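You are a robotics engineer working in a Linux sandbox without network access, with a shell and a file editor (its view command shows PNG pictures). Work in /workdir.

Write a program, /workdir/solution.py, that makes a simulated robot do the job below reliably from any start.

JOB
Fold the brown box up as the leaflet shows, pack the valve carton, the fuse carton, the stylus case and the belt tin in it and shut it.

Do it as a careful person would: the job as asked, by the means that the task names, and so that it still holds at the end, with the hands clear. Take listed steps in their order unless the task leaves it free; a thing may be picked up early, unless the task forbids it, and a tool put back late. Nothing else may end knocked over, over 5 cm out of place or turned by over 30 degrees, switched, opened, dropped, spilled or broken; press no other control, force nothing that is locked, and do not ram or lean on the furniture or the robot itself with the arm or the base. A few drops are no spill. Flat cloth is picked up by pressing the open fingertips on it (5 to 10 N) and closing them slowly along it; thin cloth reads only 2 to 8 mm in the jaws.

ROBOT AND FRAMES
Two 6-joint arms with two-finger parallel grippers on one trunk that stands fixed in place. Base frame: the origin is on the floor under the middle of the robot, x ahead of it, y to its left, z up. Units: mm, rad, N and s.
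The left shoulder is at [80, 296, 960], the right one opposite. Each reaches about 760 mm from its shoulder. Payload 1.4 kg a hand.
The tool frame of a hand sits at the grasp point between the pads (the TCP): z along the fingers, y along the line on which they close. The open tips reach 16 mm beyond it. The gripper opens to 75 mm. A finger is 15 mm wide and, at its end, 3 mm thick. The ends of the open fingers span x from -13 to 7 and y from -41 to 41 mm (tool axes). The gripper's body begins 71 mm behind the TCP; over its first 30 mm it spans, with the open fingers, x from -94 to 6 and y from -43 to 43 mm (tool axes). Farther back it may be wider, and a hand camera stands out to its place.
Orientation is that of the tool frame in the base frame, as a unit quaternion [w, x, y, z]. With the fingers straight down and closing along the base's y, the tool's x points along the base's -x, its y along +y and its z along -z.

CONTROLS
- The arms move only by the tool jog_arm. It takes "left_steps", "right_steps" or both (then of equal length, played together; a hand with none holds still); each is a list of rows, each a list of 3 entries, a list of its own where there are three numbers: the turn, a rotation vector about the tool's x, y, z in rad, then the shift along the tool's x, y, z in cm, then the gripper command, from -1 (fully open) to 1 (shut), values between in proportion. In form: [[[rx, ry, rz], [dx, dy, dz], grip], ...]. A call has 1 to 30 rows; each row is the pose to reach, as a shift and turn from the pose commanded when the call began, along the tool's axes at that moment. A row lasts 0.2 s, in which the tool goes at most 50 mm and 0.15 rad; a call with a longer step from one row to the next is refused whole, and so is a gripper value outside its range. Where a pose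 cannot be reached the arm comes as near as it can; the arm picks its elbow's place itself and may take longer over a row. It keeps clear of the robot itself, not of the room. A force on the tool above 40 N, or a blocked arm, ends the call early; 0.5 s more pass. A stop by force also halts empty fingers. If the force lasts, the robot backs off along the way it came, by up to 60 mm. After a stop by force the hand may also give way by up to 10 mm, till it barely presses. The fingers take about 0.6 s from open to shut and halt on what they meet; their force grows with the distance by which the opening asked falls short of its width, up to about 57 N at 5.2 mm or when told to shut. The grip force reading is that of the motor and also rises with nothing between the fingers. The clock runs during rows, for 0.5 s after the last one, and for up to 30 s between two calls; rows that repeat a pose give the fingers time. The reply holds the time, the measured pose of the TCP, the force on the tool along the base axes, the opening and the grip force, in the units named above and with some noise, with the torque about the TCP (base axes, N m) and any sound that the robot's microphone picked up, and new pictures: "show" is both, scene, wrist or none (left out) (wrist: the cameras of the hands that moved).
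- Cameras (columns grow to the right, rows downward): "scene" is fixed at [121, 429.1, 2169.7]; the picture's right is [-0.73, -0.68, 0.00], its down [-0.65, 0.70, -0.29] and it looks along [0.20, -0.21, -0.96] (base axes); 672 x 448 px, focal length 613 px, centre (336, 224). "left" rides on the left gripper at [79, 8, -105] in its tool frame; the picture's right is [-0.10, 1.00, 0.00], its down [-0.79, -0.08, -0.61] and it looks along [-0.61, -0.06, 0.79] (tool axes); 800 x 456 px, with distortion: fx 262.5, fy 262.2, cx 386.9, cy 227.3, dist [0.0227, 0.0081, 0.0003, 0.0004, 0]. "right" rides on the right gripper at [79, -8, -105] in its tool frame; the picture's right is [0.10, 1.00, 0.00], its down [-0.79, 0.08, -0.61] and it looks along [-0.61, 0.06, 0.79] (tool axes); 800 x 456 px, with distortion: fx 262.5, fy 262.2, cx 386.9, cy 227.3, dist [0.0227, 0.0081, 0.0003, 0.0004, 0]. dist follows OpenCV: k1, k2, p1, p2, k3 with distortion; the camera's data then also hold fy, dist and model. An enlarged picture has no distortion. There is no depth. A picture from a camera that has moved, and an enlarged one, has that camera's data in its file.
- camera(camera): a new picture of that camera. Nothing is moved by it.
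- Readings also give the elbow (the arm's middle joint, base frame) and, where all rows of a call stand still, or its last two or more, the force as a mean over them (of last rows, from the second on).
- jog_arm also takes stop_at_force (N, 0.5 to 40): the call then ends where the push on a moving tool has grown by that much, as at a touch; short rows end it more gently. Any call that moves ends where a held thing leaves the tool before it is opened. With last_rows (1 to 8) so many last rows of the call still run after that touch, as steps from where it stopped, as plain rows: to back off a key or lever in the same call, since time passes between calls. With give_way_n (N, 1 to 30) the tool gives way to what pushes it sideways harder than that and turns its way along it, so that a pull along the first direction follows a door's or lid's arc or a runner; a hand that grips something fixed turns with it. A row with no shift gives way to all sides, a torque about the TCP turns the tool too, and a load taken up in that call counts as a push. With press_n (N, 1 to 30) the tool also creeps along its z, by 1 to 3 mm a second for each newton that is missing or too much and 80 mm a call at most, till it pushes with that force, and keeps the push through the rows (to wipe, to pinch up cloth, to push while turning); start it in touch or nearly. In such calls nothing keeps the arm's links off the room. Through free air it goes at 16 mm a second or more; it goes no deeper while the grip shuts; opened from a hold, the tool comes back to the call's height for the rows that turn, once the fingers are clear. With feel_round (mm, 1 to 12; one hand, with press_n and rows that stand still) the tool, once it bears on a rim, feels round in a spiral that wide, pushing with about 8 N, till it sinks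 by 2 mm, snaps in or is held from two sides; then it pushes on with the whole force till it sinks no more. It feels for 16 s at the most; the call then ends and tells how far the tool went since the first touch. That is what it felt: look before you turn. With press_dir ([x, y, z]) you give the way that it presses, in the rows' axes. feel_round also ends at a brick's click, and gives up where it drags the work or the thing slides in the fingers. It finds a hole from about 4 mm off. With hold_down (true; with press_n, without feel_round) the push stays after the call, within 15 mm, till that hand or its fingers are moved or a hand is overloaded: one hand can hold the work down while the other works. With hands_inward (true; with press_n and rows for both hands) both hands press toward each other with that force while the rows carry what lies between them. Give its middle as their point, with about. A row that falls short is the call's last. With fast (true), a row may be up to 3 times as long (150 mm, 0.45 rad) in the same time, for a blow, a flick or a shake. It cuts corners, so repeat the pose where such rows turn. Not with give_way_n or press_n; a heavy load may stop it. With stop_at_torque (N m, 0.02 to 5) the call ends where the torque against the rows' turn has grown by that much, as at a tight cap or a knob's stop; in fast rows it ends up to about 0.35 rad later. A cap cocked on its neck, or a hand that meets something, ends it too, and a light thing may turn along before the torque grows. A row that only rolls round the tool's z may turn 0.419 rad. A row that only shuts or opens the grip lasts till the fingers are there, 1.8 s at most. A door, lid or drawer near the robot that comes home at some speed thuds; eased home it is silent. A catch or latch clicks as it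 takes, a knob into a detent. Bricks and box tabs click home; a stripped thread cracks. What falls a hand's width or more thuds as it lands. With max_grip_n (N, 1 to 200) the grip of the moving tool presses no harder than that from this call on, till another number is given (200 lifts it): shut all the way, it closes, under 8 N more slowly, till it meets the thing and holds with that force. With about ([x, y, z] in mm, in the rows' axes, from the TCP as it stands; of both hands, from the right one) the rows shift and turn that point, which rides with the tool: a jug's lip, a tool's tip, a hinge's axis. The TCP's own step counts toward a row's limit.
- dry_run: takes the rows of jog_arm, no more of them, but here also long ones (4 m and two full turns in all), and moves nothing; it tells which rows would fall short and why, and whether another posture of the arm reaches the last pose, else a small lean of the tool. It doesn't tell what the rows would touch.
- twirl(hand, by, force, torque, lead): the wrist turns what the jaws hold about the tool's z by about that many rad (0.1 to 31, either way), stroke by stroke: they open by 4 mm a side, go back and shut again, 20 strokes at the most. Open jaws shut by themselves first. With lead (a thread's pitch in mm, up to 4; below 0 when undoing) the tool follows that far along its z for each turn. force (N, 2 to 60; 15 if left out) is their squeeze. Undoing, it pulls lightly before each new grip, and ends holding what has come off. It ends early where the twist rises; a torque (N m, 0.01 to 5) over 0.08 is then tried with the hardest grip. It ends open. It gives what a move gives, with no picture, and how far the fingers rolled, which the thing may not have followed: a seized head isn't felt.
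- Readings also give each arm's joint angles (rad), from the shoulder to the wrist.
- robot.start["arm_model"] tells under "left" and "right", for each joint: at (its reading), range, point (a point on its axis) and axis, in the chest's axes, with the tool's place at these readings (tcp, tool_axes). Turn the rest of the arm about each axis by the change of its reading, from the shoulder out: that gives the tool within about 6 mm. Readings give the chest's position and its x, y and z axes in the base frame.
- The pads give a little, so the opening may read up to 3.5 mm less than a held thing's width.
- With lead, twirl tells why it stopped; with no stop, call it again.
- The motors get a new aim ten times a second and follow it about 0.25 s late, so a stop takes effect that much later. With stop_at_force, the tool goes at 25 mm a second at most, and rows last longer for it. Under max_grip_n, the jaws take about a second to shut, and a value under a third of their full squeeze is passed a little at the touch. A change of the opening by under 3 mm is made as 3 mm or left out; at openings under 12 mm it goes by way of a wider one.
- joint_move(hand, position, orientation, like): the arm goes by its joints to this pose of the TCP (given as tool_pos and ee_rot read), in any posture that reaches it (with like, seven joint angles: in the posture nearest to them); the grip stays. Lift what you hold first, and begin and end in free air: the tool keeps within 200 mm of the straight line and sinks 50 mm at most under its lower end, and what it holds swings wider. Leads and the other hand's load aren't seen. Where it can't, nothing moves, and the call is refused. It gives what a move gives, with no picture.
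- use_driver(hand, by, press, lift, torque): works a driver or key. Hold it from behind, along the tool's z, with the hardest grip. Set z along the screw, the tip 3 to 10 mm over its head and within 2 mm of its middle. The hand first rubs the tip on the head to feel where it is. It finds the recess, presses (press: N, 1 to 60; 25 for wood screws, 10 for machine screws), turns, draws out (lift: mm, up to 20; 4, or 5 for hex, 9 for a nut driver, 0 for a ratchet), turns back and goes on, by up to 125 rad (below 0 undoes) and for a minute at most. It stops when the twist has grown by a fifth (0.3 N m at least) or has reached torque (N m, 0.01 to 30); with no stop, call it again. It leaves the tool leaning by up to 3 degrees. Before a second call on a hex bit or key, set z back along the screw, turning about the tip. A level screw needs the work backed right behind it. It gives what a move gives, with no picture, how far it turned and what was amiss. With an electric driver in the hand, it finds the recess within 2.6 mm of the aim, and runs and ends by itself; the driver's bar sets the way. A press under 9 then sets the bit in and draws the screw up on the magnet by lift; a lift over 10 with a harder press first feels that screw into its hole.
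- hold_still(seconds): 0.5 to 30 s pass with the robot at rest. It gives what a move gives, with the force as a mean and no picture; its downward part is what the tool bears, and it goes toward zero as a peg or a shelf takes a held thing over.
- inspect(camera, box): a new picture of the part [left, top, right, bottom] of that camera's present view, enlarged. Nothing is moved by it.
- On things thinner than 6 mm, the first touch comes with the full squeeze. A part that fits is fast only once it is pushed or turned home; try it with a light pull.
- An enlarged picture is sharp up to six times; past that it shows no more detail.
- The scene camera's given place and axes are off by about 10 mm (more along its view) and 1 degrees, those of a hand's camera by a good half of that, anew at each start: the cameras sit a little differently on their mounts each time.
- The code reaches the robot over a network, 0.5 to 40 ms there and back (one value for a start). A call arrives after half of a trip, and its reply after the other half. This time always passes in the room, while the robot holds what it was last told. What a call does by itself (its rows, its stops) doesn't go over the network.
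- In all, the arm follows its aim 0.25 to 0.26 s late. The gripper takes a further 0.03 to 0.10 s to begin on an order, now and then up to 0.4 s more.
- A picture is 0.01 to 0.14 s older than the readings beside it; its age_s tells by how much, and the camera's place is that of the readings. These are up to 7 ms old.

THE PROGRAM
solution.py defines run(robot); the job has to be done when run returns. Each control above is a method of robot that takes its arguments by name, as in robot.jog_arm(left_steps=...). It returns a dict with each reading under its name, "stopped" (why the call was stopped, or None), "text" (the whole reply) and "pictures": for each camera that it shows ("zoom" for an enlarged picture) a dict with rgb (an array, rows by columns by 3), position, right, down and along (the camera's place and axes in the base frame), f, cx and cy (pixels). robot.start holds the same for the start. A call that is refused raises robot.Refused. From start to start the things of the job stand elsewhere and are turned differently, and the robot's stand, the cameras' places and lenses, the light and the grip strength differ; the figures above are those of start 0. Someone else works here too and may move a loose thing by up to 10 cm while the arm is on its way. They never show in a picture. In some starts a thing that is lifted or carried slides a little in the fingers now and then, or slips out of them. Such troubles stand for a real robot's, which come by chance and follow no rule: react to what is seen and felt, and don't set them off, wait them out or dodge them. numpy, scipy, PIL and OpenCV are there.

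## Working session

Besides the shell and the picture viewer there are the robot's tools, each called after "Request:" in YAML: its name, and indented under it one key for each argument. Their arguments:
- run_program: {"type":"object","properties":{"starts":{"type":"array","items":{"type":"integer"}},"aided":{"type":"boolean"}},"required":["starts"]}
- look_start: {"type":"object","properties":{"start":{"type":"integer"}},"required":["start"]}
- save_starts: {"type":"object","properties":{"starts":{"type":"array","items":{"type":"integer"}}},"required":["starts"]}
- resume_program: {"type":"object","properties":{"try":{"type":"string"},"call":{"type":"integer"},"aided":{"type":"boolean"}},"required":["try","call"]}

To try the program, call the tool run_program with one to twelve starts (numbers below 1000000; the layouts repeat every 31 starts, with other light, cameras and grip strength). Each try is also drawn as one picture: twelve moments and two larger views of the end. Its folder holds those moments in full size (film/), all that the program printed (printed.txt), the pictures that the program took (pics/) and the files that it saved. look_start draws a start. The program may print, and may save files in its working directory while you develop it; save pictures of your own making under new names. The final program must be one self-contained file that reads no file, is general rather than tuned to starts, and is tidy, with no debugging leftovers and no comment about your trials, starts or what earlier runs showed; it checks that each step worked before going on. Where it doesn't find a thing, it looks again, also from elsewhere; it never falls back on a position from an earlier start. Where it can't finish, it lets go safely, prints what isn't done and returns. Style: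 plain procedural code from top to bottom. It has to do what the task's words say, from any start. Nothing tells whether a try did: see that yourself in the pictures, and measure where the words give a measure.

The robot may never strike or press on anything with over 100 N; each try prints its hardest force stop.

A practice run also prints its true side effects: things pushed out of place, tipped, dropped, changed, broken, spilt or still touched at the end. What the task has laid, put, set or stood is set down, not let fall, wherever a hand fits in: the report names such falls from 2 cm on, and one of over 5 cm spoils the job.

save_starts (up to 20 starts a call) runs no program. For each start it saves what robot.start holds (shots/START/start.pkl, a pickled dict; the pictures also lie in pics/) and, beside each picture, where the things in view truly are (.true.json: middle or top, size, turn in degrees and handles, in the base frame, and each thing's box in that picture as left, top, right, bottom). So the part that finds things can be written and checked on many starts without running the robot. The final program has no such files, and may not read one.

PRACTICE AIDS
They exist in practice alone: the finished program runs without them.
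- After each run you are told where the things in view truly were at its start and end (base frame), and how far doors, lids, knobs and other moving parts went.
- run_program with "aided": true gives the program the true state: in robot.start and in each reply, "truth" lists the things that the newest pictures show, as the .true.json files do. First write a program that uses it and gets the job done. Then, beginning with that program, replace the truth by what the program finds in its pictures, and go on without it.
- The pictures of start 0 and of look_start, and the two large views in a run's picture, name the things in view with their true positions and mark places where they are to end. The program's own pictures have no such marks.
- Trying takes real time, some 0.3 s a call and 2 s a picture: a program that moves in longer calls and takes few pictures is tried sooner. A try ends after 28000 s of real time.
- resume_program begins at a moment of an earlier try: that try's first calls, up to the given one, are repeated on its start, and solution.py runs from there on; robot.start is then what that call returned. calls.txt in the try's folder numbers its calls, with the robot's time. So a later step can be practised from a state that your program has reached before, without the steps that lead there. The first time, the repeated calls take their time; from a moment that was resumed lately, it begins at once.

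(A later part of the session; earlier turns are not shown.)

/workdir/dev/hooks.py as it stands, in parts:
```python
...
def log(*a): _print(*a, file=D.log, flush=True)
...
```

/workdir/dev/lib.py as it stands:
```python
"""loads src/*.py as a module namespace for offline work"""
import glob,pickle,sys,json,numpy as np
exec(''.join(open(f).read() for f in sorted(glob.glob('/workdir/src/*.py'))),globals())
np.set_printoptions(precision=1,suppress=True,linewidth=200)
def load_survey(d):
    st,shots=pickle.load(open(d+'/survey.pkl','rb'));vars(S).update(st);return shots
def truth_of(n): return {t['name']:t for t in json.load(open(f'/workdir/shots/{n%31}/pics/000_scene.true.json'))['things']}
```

```bash
cd /workdir; head -40 runs/080_start14/log.txt | cut -c1-200; echo; grep -n "CAL" runs/080_*/log.txt | cut -c1-330
```

```text
== 0 find the box and measure the arms
#1 anchor<survey brown[387 265 741 -10 0]
#2 anchor<survey
#3 travel<find_blank L d[-0 -3 -1] F[-1 0 -1] g75.0/0
#4 snapshot<sight_blank
#5 travel<take_calibration_shots L d[-1 -0 -0] F[1 -0 -0] g75.0/0
#6 snapshot<sight_blank
#7 travel<take_calibration_shots L d[-7 -0 -1] F[1 1 0] g75.0/0
#8 travel<take_calibration_shots L d[-4 -0 -1] F[1 0 1] g75.0/0
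#9 snapshot<sight_blank
#10 travel<take_calibration_shots L d[0 -0 0] F[-1 -1 -1] g75.0/0
#11 snapshot<sight_blank
#12 travel<take_calibration_shots L d[8 1 8] F[2 3 2] g75.0/0
   !! While trying to find the box and measure the arms: a move ended early: row 15 (row 15: the arm would meet the robot's body; short by 4.0 mm and 0.052 rad)
#13 get_clear R d[0 -1 -0] F[0 1 -1] g75.0/0
#14 get_clear R d[-1 -0 0] F[-1 -0 -1] g75.0/0
#15 travel<park R d[-0 1 -4] F[-0 0 -0] g75.0/0
#16 get_clear L d[-1 -0 -1] F[-1 0 0] g75.0/0
#17 get_clear L d[24 5 -44] F[-0 0 -0] g75.0/0
   !! While getting clear: a move ended early: row 1 (row 1: the arm would meet the robot's body; short by 15.0 mm and 0.0 rad)
#18 get_clear L d[0 0 0] F[1 0 -1] g75.0/0
#19 get_clear L d[12 3 -21] F[-0 0 0] g75.0/0
   !! While getting clear: a move ended early: row 1 (row 1: the arm would meet the robot's body; short by 14.0 mm and 0.0 rad)
#20 get_clear L d[0 0 0] F[0 0 0] g75.0/0
#21 get_clear L d[5 1 -9] F[0 -0 -0] g75.0/0
   !! While getting clear: a move ended early: row 1 (row 1: the arm would meet the robot's body; short by 12.0 mm and 0.0 rad)
#22 anchor<survey
#23 anchor<survey
#24 travel<find_blank L d[-1 -1 -1] F[-3 2 -3] g75.0/0
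#25 snapshot<sight_blank
#26 travel<take_calibration_shots L d[-1 -1 0] F[-0 -0 -0] g75.0/0
#27 snapshot<sight_blank
#28 travel<take_calibration_shots L d[-7 -0 -2] F[1 -0 0] g75.0/0
#29 travel<take_calibration_shots L d[-3 -1 -2] F[0 -0 0] g75.0/0
#30 snapshot<sight_blank
#31 travel<take_calibration_shots L d[-0 1 -1] F[-1 -2 -0] g75.0/0
#32 snapshot<sight_blank
#33 travel<take_calibration_shots L d[8 2 7] F[-2 1 1] g75.0/0
   !! While trying to find the box and measure the arms: a move ended early: row 15 (row 15: the arm would meet the robot's body; short by 4.0 mm and 0.052 rad)
#34 get_clear R d[1 0 -2] F[1 -0 -1] g75.0/0

runs/080_start0/log.txt:40:   CAL 12 cost 41 [0.0, -0.0, 0.3, 3.7, 0.0, -0.4, 16.5, -0.2, -0.4, -1.3, 1.4, 13.0, -0.1, -0.3, -0.1] [0.0, -0.6, -0.2, -1.9, -1.0, 1.4, -10.1, -3.2, -9.1, -3.5, -4.7, 14.7, 0.0, -0.5, 0.0]
runs/080_start12/log.txt:39:   CAL 16 cost 41 [0.4, -0.5, 0.5, 2.2, 1.2, 1.8, 11.1, -3.4, -2.5, 5.0, -2.2, -9.6, -0.1, 0.3, -0.1] [0.5, 0.2, 0.1, 3.4, 2.0, -1.2, 12.8, -1.6, -2.5, -0.5, 1.0, 5.6, -0.9, -0.3, 0.2]
runs/080_start3/log.txt:93:   CAL 15 cost 49 [0.1, -0.3, -0.2, 2.0, -0.7, -1.7, 8.1, -1.0, -1.9, -0.8, 2.5, -5.0, -0.6, 0.1, -0.4] [0.2, 0.5, 0.2, -2.0, 2.3, -0.0, -8.9, 1.6, 3.6, 0.6, -3.2, -1.2, -0.2, -0.7, -0.0]
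```

```bash
cd /workdir; awk '/== 14/{f=1} f' runs/080_start0/log.txt | head -60 | cut -c1-170; echo;  awk '/== 11/{f=1} f' runs/080_start3/log.txt | grep -v "^#" | head -40 | cut -c1-170
```

```text
== 14 pack the belt tin
   PLAN [429 156 -10] margin 8 worth -12 
   GRIP slant 28 z [50 26 -83] margin 26
#489 travel<pick_up R d[-1 -3 -1] F[-2 -1 -1] g75.0/0
#490 snapshot<pick_up
   SPOT belt tin [0.67, 0.07] [640 -61 0] err [-2 1 0 -84]
#491 pick_up<pack R d[-0 -2 1] F[-0 0 1] g69.0/0
#492 set_jaws<clamp R d[4 1 5] F[-1 1 2] g0.0/43 belt[660 -66 759 -125 0]
   !! While trying to pack the belt tin: the right hand did not get hold of the belt tin
#493 get_clear R d[1 0 1] F[-1 -0 0] g22.0/0
#494 get_clear R d[-1 2 -1] F[8 5 -1] g22.0/0
#495 travel<park R d[-2 1 0] F[1 -1 1] g74.5/0
#496 get_clear L d[-3 -0 -2] F[-1 1 -0] g75.0/0
#497 get_clear L d[-1 0 -1] F[-2 -1 -3] g75.0/0
#498 travel<park L d[-1 -1 -1] F[1 1 2] g75.0/0
#499 travel<look L d[1 -3 -1] F[-1 1 -0] g75.0/0
#500 snapshot<look
   fit match 0.88 support 84 doubt 0.5 {}
   LOOK [431 150 -10] err [-0 -2 -0] LB79/83 LF97/90
   PLAN [431 150 -10] margin 8 worth -12 
#501 travel<park L d[-3 -3 -0] F[1 1 -0] g75.0/0
   GRIP slant 28 z [56 3 -83] margin 6
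#502 travel<pick_up R d[-3 -1 -6] F[10 6 -0] g74.5/0
#503 snapshot<pick_up
   SPOT belt tin [0.5, 0.41] [634 -58 0] err [-26 8 0 -55]
#504 pick_up<pack R d[-2 0 -2] F[1 -1 0] g69.2/0
#505 set_jaws<clamp R d[-3 -1 -7] F[-1 -0 0] g0.2/0
   !! While trying to pack the belt tin: the right hand did not get hold of the belt tin
#506 get_clear R d[-2 -0 -6] F[-0 1 0] g22.0/0
#507 get_clear R d[1 1 -1] F[7 4 0] g22.0/0
#508 travel<park R d[-2 -0 1] F[0 -0 -1] g75.0/0
#509 get_clear L d[-3 -3 -0] F[1 0 1] g75.0/0
#510 get_clear L d[-1 -1 -1] F[-2 -1 -3] g75.0/0
#511 travel<park L d[-1 -1 -1] F[1 0 1] g75.0/0
#512 travel<look L d[-0 -2 -1] F[-1 -0 1] g75.0/0
#513 snapshot<look
   fit match 0.88 support 82 doubt 0.5 {}
   LOOK [432 150 -10] err [1 -2 0] LB78/83 LF96/90
   PLAN [432 150 -10] margin 8 worth -12 
#514 travel<park L d[-2 -2 0] F[1 0 1] g75.0/0
   GRIP slant 28 z [56 3 -83] margin 19
#515 travel<pick_up R d[-3 1 -0] F[0 -1 1] g75.0/0
#516 snapshot<pick_up
   SPOT belt tin [0.68] [659 -62 0] err [-1 4 0 -55]
   !! While trying to pack the belt tin: the belt tin lies where the hand cannot take it
#517 get_clear R d[-3 1 -0] F[-0 -1 -0] g75.0/0
#518 get_clear R d[0 2 -1] F[6 4 1] g75.0/0
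#519 travel<park R d[-3 0 -0] F[1 1 -0] g75.0/0
#520 get_clear L d[-2 -3 0] F[1 0 1] g75.0/0
#521 get_clear L d[-1 -1 -1] F[-1 -1 -2] g75.0/0
#522 travel<park L d[-1 -1 -2] F[1 0 0] g75.0/0
#523 travel<look L d[-1 -1 -2] F[-1 1 -1] g75.0/0
#524 snapshot<look
   fit match 0.82 support 75 doubt 0.5 {}
   LOOK [432 150 -10] err [0 -1 0] LB78/83 LF96/90
   PLAN [432 150 -10] margin 8 worth -12 
#525 travel<park L d[-2 -0 -2] F[1 1 1] g75.0/0
   !! While trying to pack the belt tin: the belt tin lies where the hand cannot take it
#526 get_clear R d[-4 0 -0] F[1 -0 0] g75.0/0
#527 get_clear R d[-2 0 1] F[-1 -1 -1] g75.0/0

== 11 pack the valve carton
   fit match 0.87 support 101 doubt 0.5 {}
   LOOK [338 97 4] err [4 -7 -0] LF98/90 RF97/90
   PLAN [338 97 4] margin 26 worth 0 
   SPOT valve carton [] none 
   SPOT fuse carton [0.92, 0.46] [380 -204 172] err [-1 -6 0 0]
   SPOT stylus case [0.92] [343 -137 14] err [-2 -8 0 1]
   SPOT belt tin [0.77, -0.05, 0.12] [371 -62 0] err [-3 -9 0 -1]
   SPOT valve carton [] none 
   SPOT valve carton [] none 
   SPOT valve carton [] none 
   SPOT valve carton [] none 
   SPOT valve carton [] none 
   SPOT valve carton [] none 
   !! While trying to pack the valve carton: the valve carton was not found
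   fit match 0.84 support 95 doubt 0.4 {}
   LOOK [337 98 4] err [3 -6 -0] LF98/90 RF97/90 BW30/33
   PLAN [337 98 4] margin 26 worth 0 
   SPOT valve carton [] none 
   SPOT valve carton [] none 
   SPOT valve carton [] none 
   SPOT valve carton [] none 
   SPOT valve carton [] none 
   SPOT valve carton [] none 
   SPOT valve carton [] none 
   !! While trying to pack the valve carton: the valve carton was not found
   fit match 0.88 support 98 doubt 0.4 {}
   LOOK [336 97 4] err [2 -6 -0] LF97/90 RF97/90 BW29/33
   PLAN [336 97 4] margin 26 worth 0 
   SPOT valve carton [] none 
   SPOT valve carton [] none 
   SPOT valve carton [] none 
   SPOT valve carton [] none 
   SPOT valve carton [] none 
   SPOT valve carton [] none 
   SPOT valve carton [] none 
   !! While trying to pack the valve carton: the valve carton was not found
   fit match 0.93 support 103 doubt 0.4 {}
   LOOK [337 98 4] err [3 -6 -0] LF97/90 RF97/90 BW29/33
   PLAN [337 98 4] margin 26 worth 0 
```

```bash
cd /workdir; ls runs/080_start3/pics | tail -70 | head -30; grep -n "snapshot<search_for" runs/080_start3/log.txt | head -7; cat dev/mont.py; cat dev/t_things.py
```

```text
563_right.json
563_right.png
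565_right.json
565_right.png
567_right.json
567_right.png
576_left.json
576_left.png
579_right.json
579_right.png
581_right.json
581_right.png
583_right.json
583_right.png
585_right.json
585_right.png
587_right.json
587_right.png
589_right.json
589_right.png
591_right.json
591_right.png
599_left.json
599_left.png
602_right.json
602_right.png
604_right.json
604_right.png
606_right.json
606_right.png
585:#477 snapshot<search_for
591:#479 snapshot<search_for
594:#481 snapshot<search_for
597:#483 snapshot<search_for
600:#485 snapshot<search_for
603:#487 snapshot<search_for
606:#489 snapshot<search_for
import sys,cv2,numpy as np
# mont.py out cols scale files...
out,cols,sc=sys.argv[1],int(sys.argv[2]),float(sys.argv[3]);fs=sys.argv[4:]
ims=[cv2.resize(cv2.imread(f),None,fx=sc,fy=sc,interpolation=cv2.INTER_AREA) for f in fs]
h=max(i.shape[0] for i in ims);w=max(i.shape[1] for i in ims);rows=-(-len(ims)//cols);o=np.zeros((rows*h,cols*w,3),'u1')
for k,(i,f) in enumerate(zip(ims,fs)):
    i=i.copy();cv2.putText(i,f.split('/')[-1][:-4],(4,14),0,.5,(0,255,255),1);o[k//cols*h:k//cols*h+i.shape[0],k%cols*w:k%cols*w+i.shape[1]]=i
cv2.imwrite(out,o)
exec(open('/workdir/dev/lib.py').read())
import time
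tiles=[];S.errors={h:np.zeros(15) for h in HANDS};good={k:[] for k in THINGS};bad={k:[] for k in THINGS};tt=[]
for n in map(int,sys.argv[1:] or range(31)):
    s=pickle.load(open(f'/workdir/shots/{n}/start.pkl','rb'));S.reading=s;T=truth_of(n);b=T['brown box'];S.box=on_table(*b['centre'][:2],b['yaw'])
    for hand in ['right']:
        p=s['pictures'][hand];cam=pose(np.array([p['right'],p['down'],p['along']]).T,p['position'])
        view=make_view(p,hand,cam,{h:(read_pose(h),75) for h in HANDS})
        cells=np.dstack([MAP_X,MAP_Y,MAP_X*0+TABLE])[(MAP_X>360)&(MAP_X<570)&(MAP_Y>-200)&(MAP_Y<400)];px=project(view,moved(inverse(cam),cells));c=lookup(view.rgb,px)[lookup(view.room,px)>10]+3
        if len(c)<200:continue
        br=c[:,0]/c[:,2];S.grey={hand:np.median(c[br<np.percentile(br,15)],0)}
        im=np.ascontiguousarray(p['rgb'][...,::-1]);im=cv2.resize(im,None,fx=2,fy=2);P=[]
        for name,item in THINGS.items():
            t=time.time();F=sightings(view,item,(480,-250),330);tt.append(time.time()-t);c=np.array(T[name]['centre']);hit=0
            ring=c+[45*heading(a) for a in range(0,360,30)];vis=(lookup(view.room,project(view,moved(inverse(cam),ring)))>3).all() and unit(cam[:3,3]-c)[2]>.55
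            for sc,Tt in F:
                d=np.linalg.norm(Tt[:2,3]-c[:2]);dy=(planar(Tt)[2]-T[name]['yaw']+90)%180-90 if not item.round else 0
                if d<62 and sc>hit: hit=sc;info=f'{n}:{sc:.2f}/{dy:.0f}'+('m' if Tt[2,3]<745 else '')
                elif sc>.4: bad[name].append(f'{n}:{sc:.2f}@{Tt[0,3]:.0f},{Tt[1,3]:.0f}')
                if sc>.4:
                    o=[(item.length/2*cos(a),item.length/2*sin(a),item.height) for a in range(0,360,15)] if item.round else [(a*item.length/2,b*item.width/2,item.height) for a,b in((1,1),(1,-1),(-1,-1),(-1,1))]
                    q=project(view,moved(inverse(cam)@Tt,o))*2+.5;cv2.polylines(im,[np.rint(q).astype('i4')],True,(255,0,255),1);P.append(q)
            if vis: good[name].append(info if hit else f'{n}:MISS')
        if len(P)>=3:
            P=np.vstack(P);l,t_=np.maximum(P.min(0).astype(int)-25,0);r,b_=P.max(0).astype(int)+25;c=im[t_:b_,l:r];k=370/max(c.shape[:2]);c=cv2.resize(c,None,fx=k,fy=k,interpolation=cv2.INTER_AREA);o=np.zeros((372,372,3),'u1');o[:c.shape[0],:c.shape[1]]=c;cv2.putText(o,f'{n}{hand[0]}',(5,20),0,.6,(0,255,255),2);tiles.append(o)
for k in THINGS: print(k,' '.join(good[k]),'\n   BAD',' '.join(bad[k]))
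print('time',np.mean(tt),max(tt))
tiles=tiles[:12];tiles+=[tiles[0]*0]*(-len(tiles)%4)
cv2.imwrite('/workdir/pics/m.png',np.vstack([np.hstack(tiles[i:i+4]) for i in range(0,len(tiles),4)]))
```

```bash
cd /workdir; ls runs/080_start3/pics | grep png | sed -n '38,48p' | tr '\n' ' '; P=runs/080_start3/pics; python3 dev/mont.py pics/m.png 2 0.8 $P/477_right.png $P/479_right.png $P/483_right.png $P/485_right.png
```

```text
262_left.png 271_left.png 299_left.png 327_left.png 335_left.png 377_left.png 395_left.png 406_left.png 420_left.png 433_left.png 435_left.png [ WARN:0@0.012] global loadsave.cpp:275 findDecoder imread_('runs/080_start3/pics/477_right.png'): can't open/read file: check file path/integrity
Traceback (most recent call last):
  File "/workdir/dev/mont.py", line 4, in <module>
    ims=[cv2.resize(cv2.imread(f),None,fx=sc,fy=sc,interpolation=cv2.INTER_AREA) for f in fs]
         ~~~~~~~~~~^^^^^^^^^^^^^^^^^^^^^^^^^^^^^^^^^^^^^^^^^^^^^^^^^^^^^^^^^^^^^
cv2.error: OpenCV(4.12.0) /io/opencv/modules/imgproc/src/resize.cpp:4208: error: (-215:Assertion failed) !ssize.empty() in function 'resize'
```

View /workdir/pics/m.png

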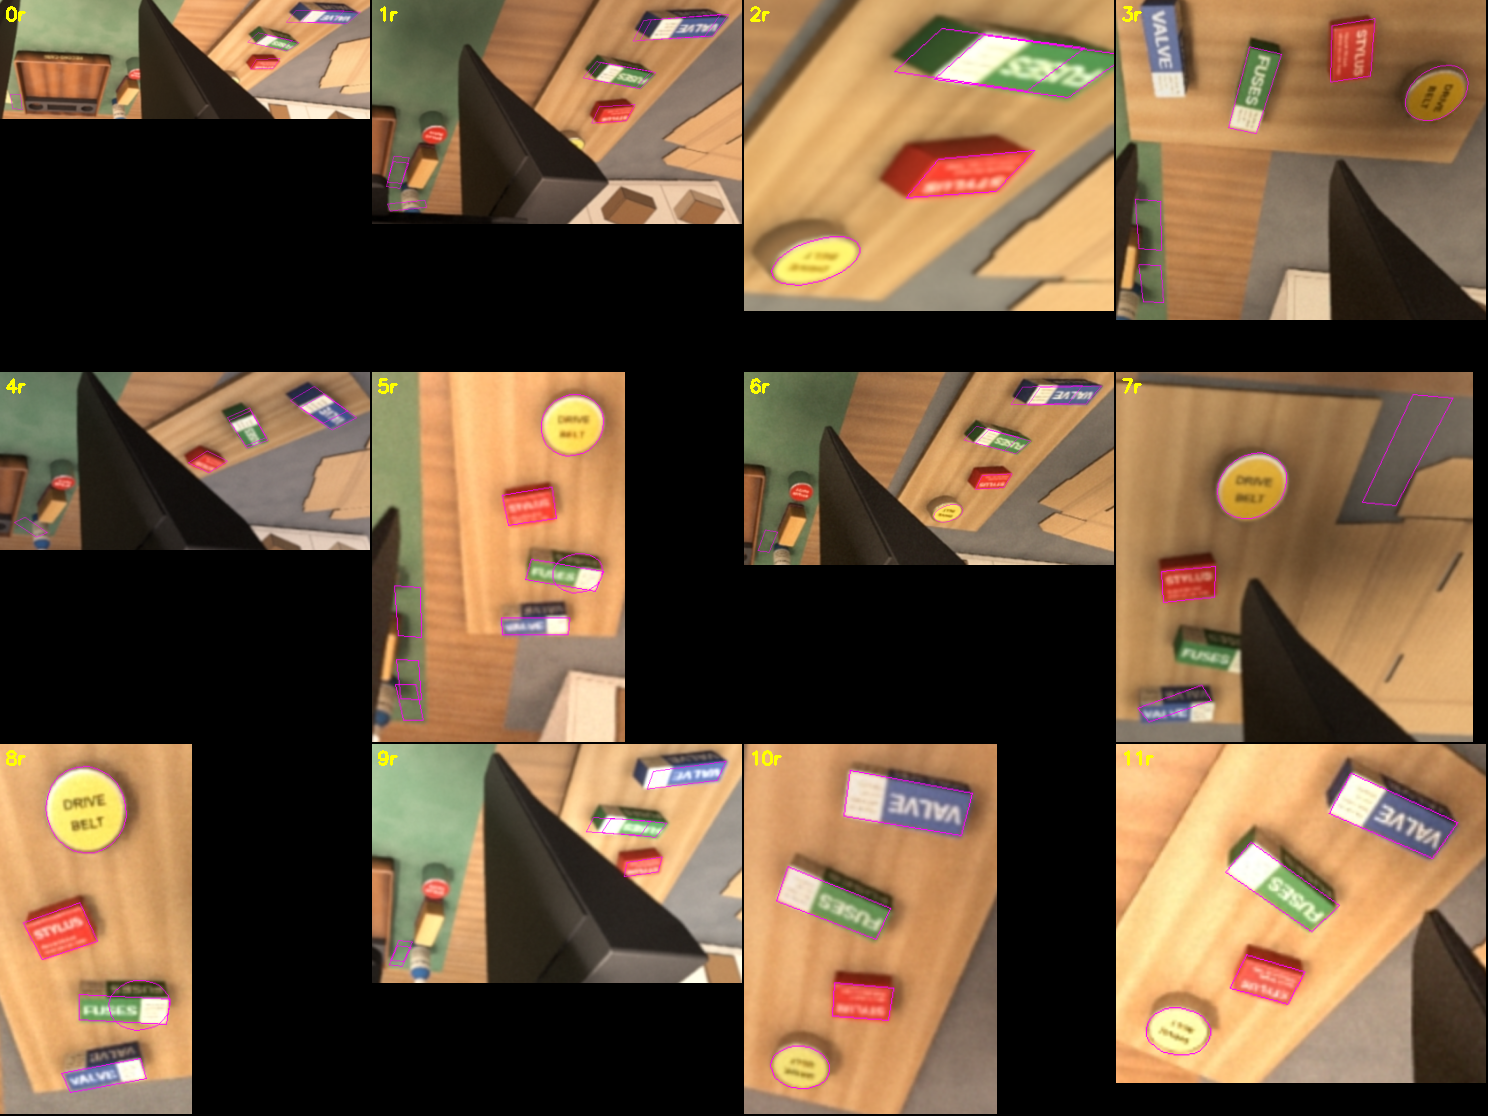

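```bash
cd /workdir; P=runs/080_start3/pics; F=$(ls $P/*right.png | awk -F'[/_]' '$5>440' | head -6); echo $F; python3 dev/mont.py pics/m.png 2 0.75 $F
```

```text
runs/080_start3/pics/531_right.png runs/080_start3/pics/533_right.png runs/080_start3/pics/536_right.png runs/080_start3/pics/538_right.png runs/080_start3/pics/540_right.png runs/080_start3/pics/542_right.png
```

View /workdir/pics/m.png

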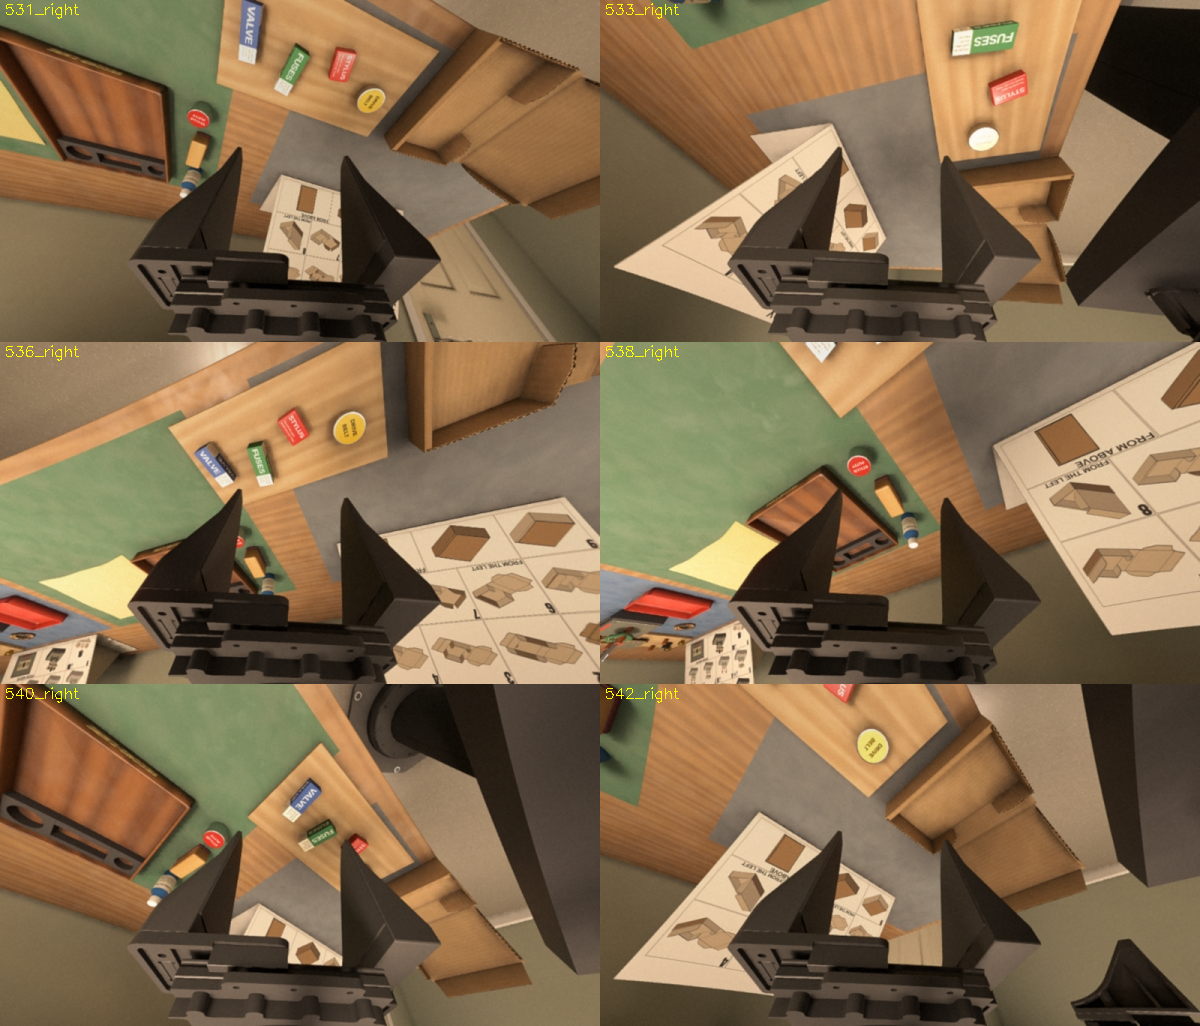

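```bash
cd /workdir; cat > dev/sm.sh <<'EOF'
#!/bin/bash
# sm.sh RUNDIR-prefix [from step] [to step]: only plans, looks, troubles
f=$(ls -d /workdir/runs/$1*| head -1)/log.txt
awk -v a=${2:-0} -v b=${3:-99} '/^==/{n=$2+0} n>=a&&n<=b' $f | grep -v "^#.*[^D] *$\|fit match" | grep "==\|PLAN\|LOOK\|!!\|SPOT\|GRIP\|HEARD\|STOP" | cut -c1-150
EOF
chmod +x dev/sm.sh; awk '/== 1 /{f=1} /== 2 /{f=0} f' runs/080_start3/log.txt | grep -v "travel<\|snapshot\|get_clear" | cut -c1-140; dev/sm.sh 080_start0 4 9 | tr '\n' ';' | sed 's/  */ /g; s/==/\n==/g'
```

```text
== 1 fold the left side up
#85 drag_to<move_box L d[-2 -2 0] F[-1 0 9] g74.9/0
#86 follow<drag_to L d[-7 -2 1] F[-7 -2 7] g74.9/0 brown[394 223 741 -18 0]
#87 follow<drag_to L d[-5 -1 1] F[-1 -2 6] g74.9/0
#88 drag_to<move_box L d[1 -2 1] F[-2 -0 -2] g74.9/0 brown[396 223 741 -18 0]
   fit match 0.83 support 202 doubt 0.3 {}
   LOOK [399 221 -18] err [2 -4 -0]
   PLAN [399 221 -18] margin 18 worth 0 270
#92 land<raise_flap L d[-6 0 -2] F[3 1 19] g74.9/0
#93 pry<raise_flap L d[-4 -0 -1] F[-4 -0 18] g66.3/15 brown[394 224 741 -18 0]
#94 pry<raise_flap L d[-0 1 -3] F[-0 -0 12] g49.1/0 LS8
#95 pry<raise_flap L d[-8 1 0] F[0 0 7] g74.9/0
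#96 land<raise_flap L d[-3 2 -1] F[4 -0 15] g74.5/0
#97 pry<raise_flap L d[-4 1 -1] F[-4 1 18] g67.9/11
#98 pry<raise_flap L d[-4 1 -0] F[-6 0 16] g55.0/3 brown[397 224 741 -18 0] LS52
#99 pry<raise_flap L d[-9 2 1] F[0 1 6] g74.5/0 brown[400 223 741 -18 0] LS24
#100 raise_flap<fold_flap L d[1 2 1] F[-0 1 -2] g74.5/0
   fit match 0.88 support 199 doubt 0.3 {'LS': (25, 0.6)}
   LOOK [403 220 -18] err [2 -5 0]
   PLAN [403 220 -18] margin 23 worth -8 270
#104 fold_flap L d[3 0 2] F[2 0 -4] g7.4/8 brown[414 218 745 -18 2] LS57
#105 set_jaws<clamp L d[3 -0 2] F[0 1 -0] g7.4/9
   !! While trying to fold the left side up: the left hand did not get hold of the left side
   fit match 0.27 support 39 doubt 1.5 {'LS': (25, 10.0)}
   fit match 0.88 support 179 doubt 0.3 {'LS': (33, 0.5)}
   LOOK [434 210 -18] err [3 -6 -1]
   PLAN [434 210 -18] margin 23 worth 0 270
#115 fold_flap L d[5 -1 4] F[-0 0 -2] g2.3/32 brown[438 212 744 -18 1] LS67
#116 set_jaws<clamp L d[5 -1 4] F[0 1 -0] g2.3/33
#117 fold_flap L d[4 -1 2] F[-2 0 1] g2.3/32 LS80
#118 slide_to<arrange L d[5 0 3] F[5 1 -1] g2.3/33 brown[374 256 743 -17 1]
   PLAN [370 256 -17] margin 26 worth 0 
#119 fold_flap L d[2 0 2] F[0 -1 1] g2.3/32 brown[374 258 742 -17 0] LS136 LF-2 LB-2
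#120 fold_flap L d[-1 -1 0] F[1 1 0] g2.3/33 brown[367 257 742 -17 0] LS82
#121 fold_flap L d[2 -0 2] F[-1 -1 1] g2.3/33 brown[373 259 741 -17 0] LS137
#122 fold_flap L d[-1 -0 0] F[1 0 0] g2.3/32 brown[368 258 742 -17 0] LS82
#123 fold_flap L d[1 0 2] F[-1 0 2] g2.3/32 brown[372 260 742 -17 0] LS137
#124 fold_flap L d[-1 0 -0] F[3 1 -0] g2.3/33 brown[367 258 742 -17 0] LS82
#125 set_jaws<let_go L d[-0 -0 1] F[0 -0 0] g30.4/0 LS77
#126 leave_hold<fold_flap L d[1 -1 2] F[2 1 -2] g30.4/0
   fit match 0.72 support 151 doubt 0.5 {'LS': (76, 0.4)}
   LOOK [369 256 -18] err [2 -4 -1]

== 4 raise the front wall; LOOK [430 272 -2] err [-1 -1 1]; PLAN [430 272 -2] margin 9 worth 0 ; LOOK [426 272 -2] err [-1 -2 1]; PLAN [426 272 -2] margin 6 worth 0 ; LOOK [423 272 -2] err [-1 -2 1] RS78/75;
== 5 roll the front wall over the ears; LOOK [428 162 -10] err [-1 -1 0] RS78/75; PLAN [428 162 -10] margin 4 worth -8 ; LOOK [423 159 -10] err [-2 -3 0] LS92/88 IW97/102;
== 6 lock the tabs; PLAN [423 159 -10] margin 23 worth 0 ;
== 7 fold the left wing; PLAN [423 159 -10] margin 23 worth 0 270; LOOK [426 163 -10] err [-1 0 -0]; PLAN [426 163 -10] margin 23 worth 0 270; PLAN [426 163 -10] margin 20 worth 0 ; LOOK [423 166 -10] err [-0 1 1]; PLAN [423 166 -10] margin 23 worth 0 270; LOOK [423 165 -10] err [0 0 -0] LF93/90; PLAN [423 165 -10] margin 22 worth 0 270; LOOK [421 166 -10] err [0 0 -0] LF96/90;
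== 8 fold the right wing; LOOK [391 174 -10] err [0 1 1] LF96/90 IW95/98; PLAN [391 174 -10] margin 24 worth 0 90; LOOK [386 170 -8] err [1 1 1] LF96/90 RW25/29; LOOK [434 170 17] err [1 1 0] LS92/88 LF96/90 IW95/98 RW25/29; PLAN [434 170 17] margin 24 worth 0 -90; PLAN [514 220 39] margin 26 worth 0 ; LOOK [515 219 38] err [2 1 0] LF97/90 IW95/98; PLAN [515 219 38] margin 26 worth 0 90; LOOK [515 219 38] err [2 1 0] LF98/90 IW94/98;
== 9 fold the lid's flap; PLAN [515 219 38] margin 17 worth 0 180; LOOK [521 212 38] err [2 0 0] LF98/90 IW95/98; PLAN [521 212 38] margin 26 worth 0 180; PLAN [521 212 38] margin 26 worth 0 ; LOOK [519 210 38] err [1 2 0] LF98/90 IW95/98;
```

```bash
cd /workdir; awk '/== 4 /{f=1} /== 5 /{f=0} f' runs/080_start0/log.txt | grep -v "travel<\|snapshot\|get_clear" | cut -c1-140;  awk '/== 7 /{f=1} /== 8 /{f=0} f' runs/080_start0/log.txt | grep -v "travel<\|snapshot\|get_clear" | tail -32 | cut -c1-140
```

```text
== 4 raise the front wall
#174 take_hold<move_box L d[-2 -2 -1] F[-0 0 -0] g31.9/0
#175 set_jaws<clamp L d[-2 -2 -2] F[-0 -0 1] g2.1/57 brown[401 351 742 -4 0]
#176 slide_to<move_box L d[0 -0 -1] F[-4 2 2] g2.1/57 brown[430 271 742 -3 1]
#177 set_jaws<let_go L d[0 -0 -1] F[-1 1 -0] g30.0/0
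#178 leave_hold<move_box L d[0 0 1] F[1 1 -3] g30.0/0
   fit match 0.88 support 127 doubt 0.4 {}
   LOOK [430 272 -2] err [-1 -1 1]
   PLAN [430 272 -2] margin 9 worth 0 
#182 take_hold<raise_front_wall L d[-3 -1 -1] F[-1 1 1] g36.1/0
#183 set_jaws<clamp L d[-1 -1 -2] F[1 1 0] g2.1/57 LS80
#185 raise_front_wall R d[-4 -1 -2] F[-0 -1 1] g74.9/0 L d[-2 1 -1] F[1 -0 -0] g2.1/57 brown[427 274 761 -3 5] LS65
#186 raise_front_wall R d[3 -10 -7] F[1 -1 0] g75.0/1 brown[429 285 759 -1 5] FW2
#187 raise_front_wall R d[5 0 7] F[1 -2 -2] g75.0/1 L d[-0 3 -4] F[-1 3 12] g2.1/57 brown[435 281 743 -1 1] WT9 LS89 IW8 FW19
#188 follow<raise_front_wall R d[5 3 12] F[5 4 -6] g75.0/1 WT7 IW5 FW29 LF81
#189 follow<raise_front_wall R d[2 3 13] F[-0 -3 -3] g75.0/1 brown[435 280 748 -1 4] LS91 FW32 LF88
#190 follow<raise_front_wall R d[1 2 11] F[-2 -7 -1] g75.0/1 WT5 IW3 FW36
#191 follow<raise_front_wall R d[2 -1 5] F[-2 -5 1] g75.0/1
#192 follow<raise_front_wall R d[1 -4 0] F[-5 -8 -1] g75.0/0 FW38
#193 follow<raise_front_wall R d[1 -5 -2] F[-9 -13 -0] g75.0/0 FW41
#194 follow<raise_front_wall R d[1 -3 0] F[3 -1 -2] g75.0/0 WT2 FW44
#195 follow<raise_front_wall R d[0 -5 -2] F[-2 -8 -0] g75.0/0 IW1 FW47
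#196 follow<raise_front_wall R d[-0 -4 -1] F[-2 -7 0] g75.0/1 FW49
#197 follow<raise_front_wall R d[-1 -6 -7] F[-5 -11 -2] g75.0/1
#198 follow<raise_front_wall R d[-1 -5 -6] F[6 -0 -0] g75.0/0
#199 follow<raise_front_wall R d[-2 -3 -6] F[0 -6 -0] g75.0/1 FW51
#200 raise_front_wall R d[-2 -0 -1] F[3 3 -3] g74.9/0 brown[435 280 741 -1 0] LS88 LF80 FW25
#201 raise_front_wall L d[-3 -1 -1] F[2 1 -2] g2.1/57 brown[427 272 742 -3 0] LS79 LF78
#202 set_jaws<let_go L d[-3 -0 -1] F[1 -0 -1] g30.0/0 LS77
#203 leave_hold<raise_front_wall L d[-1 0 1] F[-0 -1 -2] g30.0/0
   fit match 0.88 support 119 doubt 0.4 {'FW': (25, 2.2)}
   LOOK [426 272 -2] err [-1 -2 1]
   PLAN [426 272 -2] margin 6 worth 0 
#208 take_hold<raise_front_wall L d[-3 -1 -2] F[-0 1 0] g36.3/0
#209 set_jaws<clamp L d[-1 -1 -2] F[-1 1 1] g2.1/56 LS80
#211 raise_front_wall R d[-4 -1 -3] F[0 -1 0] g74.9/0 L d[-4 -0 -2] F[0 -0 -1] g2.1/57 brown[422 273 761 -3 5] LS65
#212 raise_front_wall R d[1 -1 -0] F[-4 -5 0] g74.9/0
#213 raise_front_wall R d[3 7 14] F[1 1 -2] g74.9/0 L d[-1 -1 -4] F[-1 2 13] g2.1/57 brown[430 273 743 -2 1] LS88 FW34 LF83
#214 follow<raise_front_wall R d[-1 11 20] F[5 3 -6] g75.0/1 brown[430 273 748 -2 4] LS92 FW42 LF88
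#215 follow<raise_front_wall R d[-0 8 14] F[-2 -4 -3] g75.0/1
#216 follow<raise_front_wall R d[-1 4 10] F[-2 -2 -2] g75.0/0 FW43
#217 follow<raise_front_wall R d[-0 1 4] F[-4 -5 -1] g75.0/1
#218 follow<raise_front_wall R d[-0 -4 -1] F[-3 -5 -1] g75.0/1
#219 follow<raise_front_wall R d[-0 -5 -4] F[-6 -9 0] g75.0/1 FW46
#220 follow<raise_front_wall R d[-0 -4 -3] F[4 2 -2] g75.0/1
#221 follow<raise_front_wall R d[-1 -4 -4] F[-7 -11 0] g75.0/1
#222 follow<raise_front_wall R d[-0 -3 -3] F[4 1 -2] g75.0/1 FW48
#223 follow<raise_front_wall R d[-1 -7 -6] F[-5 -9 1] g75.0/1
#224 follow<raise_front_wall R d[-1 -5 -5] F[-2 -8 -1] g75.0/1 FW51
#225 follow<raise_front_wall R d[-1 -3 -3] F[0 -6 -2] g75.0/1 FW56
#226 follow<raise_front_wall R d[-2 -1 1] F[-5 -13 0] g75.0/1 FW72 RF84 RS75
#227 raise_front_wall R d[-1 -1 -1] F[3 1 -2] g74.9/0 FW33 RF79
#228 raise_front_wall L d[-3 -0 0] F[4 1 -2] g2.1/58 brown[424 272 742 -3 1] LS79 LF78
#229 set_jaws<let_go L d[-2 0 1] F[1 0 -0] g30.0/0 LS77
#230 leave_hold<raise_front_wall L d[0 -1 1] F[1 1 -3] g30.0/0
   fit match 0.93 support 126 doubt 0.4 {'FW': (31, 2.1)}
   LOOK [423 272 -2] err [-1 -2 1] RS78/75
   PLAN [426 163 -10] margin 20 worth 0 
#302 fold_flap<flatten_wing L d[2 0 1] F[4 2 -1] g2.7/16 brown[429 165 742 -11 0] LW125
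#303 fold_flap<flatten_wing L d[-2 -1 -1] F[1 1 -0] g2.7/16 brown[423 163 743 -11 1] LW70
#304 set_jaws<let_go L d[-1 -1 -1] F[0 1 -1] g29.6/0 LW65
#305 leave_hold<fold_flap L d[0 1 0] F[1 0 -2] g29.6/0
   fit match 0.85 support 97 doubt 0.4 {'LW': (67, 0.6)}
   LOOK [423 166 -10] err [-0 1 1]
   PLAN [423 166 -10] margin 23 worth 0 270
#309 flatten_wing L d[-3 -0 -2] F[1 -0 1] g74.7/0
#310 land<flatten_wing L d[-5 -0 -3] F[-1 -1 18] g74.5/0
#311 flatten_wing L d[-19 -1 -2] F[1 1 20] g29.1/0 LW161
#312 flatten_wing L d[-10 0 -0] F[1 1 10] g71.4/0 LW83
#313 land<flatten_wing L d[-10 -1 -2] F[-1 -1 19] g74.9/0
#314 flatten_wing L d[-23 -3 -2] F[-1 1 20] g29.4/0 LW149
#315 flatten_wing L d[-14 -2 0] F[2 1 11] g71.8/0 LW83
#316 land<flatten_wing L d[-10 -3 -3] F[1 2 19] g74.7/0
#317 flatten_wing L d[-23 -4 -2] F[-0 1 20] g29.4/0 LW149
#318 flatten_wing L d[-14 -3 0] F[2 0 11] g71.4/0 LW84
#319 flatten_wing L d[-1 1 1] F[4 2 -2] g71.8/0
   fit match 0.82 support 74 doubt 0.4 {'LW': (83, 0.7)}
   LOOK [423 165 -10] err [0 0 -0] LF93/90
   PLAN [423 165 -10] margin 22 worth 0 270
#323 flatten_wing L d[-3 -1 -1] F[-1 0 0] g74.9/0
#324 land<flatten_wing L d[-4 2 -4] F[2 1 18] g74.7/0
#325 flatten_wing L d[-16 -0 -2] F[-1 1 18] g28.3/0 brown[421 164 742 -10 0] LW169
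#326 flatten_wing L d[-7 1 -1] F[1 2 10] g72.2/0 LW92
#327 land<flatten_wing L d[-7 -3 -3] F[-3 -0 17] g74.9/0
#328 flatten_wing L d[-18 -3 -2] F[1 1 18] g28.5/0 LW165
#329 flatten_wing L d[-10 -1 -0] F[1 1 10] g71.8/0 LW93
#330 flatten_wing L d[0 0 1] F[-0 1 -1] g72.0/0
   fit match 0.85 support 77 doubt 0.4 {'LW': (92, 0.8)}
   LOOK [421 166 -10] err [0 0 -0] LF96/90
```

```bash
cd /workdir; for s in 3 12; do awk '/== 4 /{f=1} /== 5 /{f=0} f' runs/080_start$s/log.txt | grep "PLAN\|raise_front_wall R" | grep -v travel | sed 's/<*raise_front_wall//; s/g7[45]\.[0-9]\/[01]//' | cut -c1-140; done; awk '/== 5 /{f=1} /== 6 /{f=0} f' runs/080_start0/log.txt | grep "PLAN\|_wall R" | grep -v travel | sed 's/<*roll_front_wall//; s/ F\[[^]]*\]//' | cut -c1-100
```

```text
   PLAN [419 281 4] margin 26 worth 0 
#234  R d[-4 -0 -2] F[-2 -1 1]  L d[-1 1 -1] F[1 0 -1] g2.0/58 brown[415 282 764 4 5] LS66
#235  R d[1 -4 -3] F[-5 -3 1]  brown[415 285 766 4 5] FW3 WT2 LS68 RF78
#236  R d[4 0 6] F[0 -0 -3]  L d[-1 -3 -2] F[1 3 13] g2.0/58 brown[420 279 744 4 2] FW20 WT8 LS89 IW7 BW2
#237 follow R d[3 2 9] F[-2 -4 -3]  WT6 FW29 IW4 LF83
#238 follow R d[2 3 11] F[-0 -4 -2]  brown[420 280 748 5 3] WT4 FW33 LS91 IW2 LF88
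#239 follow R d[2 0 8] F[-4 -7 -2]  FW36
#240 follow R d[1 -2 4] F[-2 -6 -2]  WT2 FW38
#241 follow R d[1 -5 1] F[-4 -10 -2]  FW40
#242 follow R d[1 -6 -1] F[-3 -8 -0]  FW44
#243 follow R d[1 -5 -1] F[-2 -7 -2] 
#244 follow R d[1 -4 0] F[4 -1 -0]  FW46
#245 follow R d[2 -7 -5] F[-4 -10 -0]  brown[420 282 749 5 4]
#246 follow R d[2 -6 -2] F[9 1 -1]  FW48
#247 follow R d[1 -4 -5] F[-7 -14 0] 
#248 follow R d[1 -3 -4] F[1 -7 -3]  FW50
#249 follow R d[0 -3 -2] F[-3 -10 -0]  brown[420 284 748 6 3] FW65 RF82 RS75
#250  R d[-2 -1 -1] F[3 2 -1]  brown[419 282 742 5 1] LS89 LF83 FW29 RF79
   PLAN [419 277 4] margin 26 worth 0 
#261  R d[-2 0 -1] F[-0 -1 1]  L d[-2 1 -2] F[-0 -0 -0] g2.0/58 brown[414 280 761 3 5] LS66 FW27
#262  R d[1 -3 2] F[-4 -4 1]  brown[414 282 758 3 6] FW29 BW2
#263  R d[4 7 17] F[1 1 -1]  L d[-1 -0 -3] F[-2 1 14] g2.0/58 brown[420 281 742 4 0] LS89 FW36 LF84 BW0
#264 follow R d[2 11 23] F[3 0 -3]  brown[419 281 747 4 3] LS92 FW45 LF88
#265 follow R d[1 8 19] F[1 -0 -2] 
#266 follow R d[1 4 12] F[-9 -9 -0] 
#267 follow R d[2 -0 6] F[0 -2 -0] 
#268 follow R d[2 -4 -1] F[1 -1 -0]  brown[419 281 743 4 1] LS90 LF87
#269 follow R d[2 -7 -5] F[-2 -5 -1] 
#270 follow R d[2 -5 -5] F[-5 -8 0]  FW48
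#271 follow R d[1 -3 -3] F[3 -1 -0]  FW52
#272 follow R d[1 -6 -2] F[-4 -7 -0]  FW58
#273 follow R d[1 -4 -2] F[-5 -9 -0]  FW60
#274 follow R d[2 -5 -1] F[-0 -5 -0]  brown[420 281 741 4 0] FW70 RF82 RS74
#275 follow R d[1 -1 0] F[-9 -13 2]  FW76 RF85 LF88
#276  R d[-2 -1 -1] F[3 2 -1]  LF84 FW35 RF79
   PLAN [416 294 4] margin 13 worth 0 
#170  R d[-2 -1 -2] F[-2 -1 0]  L d[-1 -0 -1] F[2 1 -0] g2.2/52 brown[413 299 762 4 5] LS66
#171  R d[8 -12 -5] F[-6 -8 2]  brown[414 313 758 6 5] FW2
#172  R d[10 -1 10] F[2 -0 -3]  L d[0 5 -3] F[0 5 13] g2.2/52 brown[419 310 742 7 0] WT9 IW8 LS89 FW18
#173 follow R d[9 1 11] F[-6 -8 -2]  FW24
#174 follow R d[9 0 9] F[-8 -9 -2]  IW6 FW28 LF80
#175 follow R d[9 -1 8] F[8 3 -4]  IW4 WT6 FW31 LF84
#176 follow R d[7 -2 8] F[-2 -6 -1]  brown[418 309 744 6 1] IW3 WT4 FW37 LF86
#177 follow R d[7 -4 5] F[-8 -11 0]  FW40
#178 follow R d[6 -5 3] F[-1 -6 -1]  WT2 FW44
#179 follow R d[6 -5 4] F[-8 -13 2]  brown[418 309 741 6 0] FW53
#180 follow R d[6 0 10] F[-7 -13 2]  FW70 RF83 LF88 RS75
#181  R d[-2 -2 -3] F[1 1 -1]  LF84 FW32
   PLAN [428 162 -10] margin 4 worth -8 
#247  R d[0 -2 -2] g9.9/0 FW32
#248 follow R d[0 1 3] g16.7/0 FW44 LF85
#249 follow R d[-0 -1 1] g23.0/0 FW50
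#250 follow R d[-0 -3 -3] g29.8/0 FW56
#251 follow R d[-0 -3 -2] g36.7/0 FW66 RF81 LF88
#252 follow R d[-0 -2 -1] g43.1/0 FW78 RF85 RS73
#253 follow R d[-0 -0 -0] g49.6/0 FW89 LF90 RF89
#254 follow R d[-1 2 0] g49.4/0 WT10 IW7 FW91 RF92
#255 follow R d[-1 1 2] g49.4/0 WT13 IW9
#256 follow R d[-1 -1 3] g49.4/0 WT16 IW11 LF95 RF94
#257 follow R d[-1 2 2] g49.6/0 WT30 LF98 RF99
#258 follow R d[-1 3 2] g49.6/0 WT40 RF102
#259 follow R d[-0 3 2] g49.6/0 WT48 RF104 RS76
#260 follow R d[-0 4 3] g49.6/0 WT55 RF106 RS78
#261 follow R d[-0 5 4] g49.8/0 WT64 RF108 RS82
#262 follow R d[-0 6 3] g49.8/1 WT77 LF91 RS87
#263 follow R d[-1 5 1] g49.6/0 IW8 RF102
#264 follow R d[-1 -1 1] g49.6/0 WT81
#265 follow R d[2 -2 0] g49.8/0 WT90 IW17 RF95 RS90
#266 follow R d[0 0 5] g43.9/0 WT94 RF93
#267 follow R d[0 -0 4] g37.4/0 WT96 LF90
#268 follow R d[-1 1 -3] g37.6/0 IW35
#269 follow R d[-2 0 -13] g35.0/1 IW51 RF90
#270 follow R d[-2 1 -12] g35.5/10 FW88
#271 follow R d[-2 1 -6] g35.3/9
#272 follow R d[-2 1 -3] g35.1/9 IW53 WT94
#273  R d[-1 -1 -2] g8.7/58 brown[427 159 742 -11 1] IW108 WT72 RS88
#274  R d[1 -3 -4] g25.3/0 WT77 IW102
```

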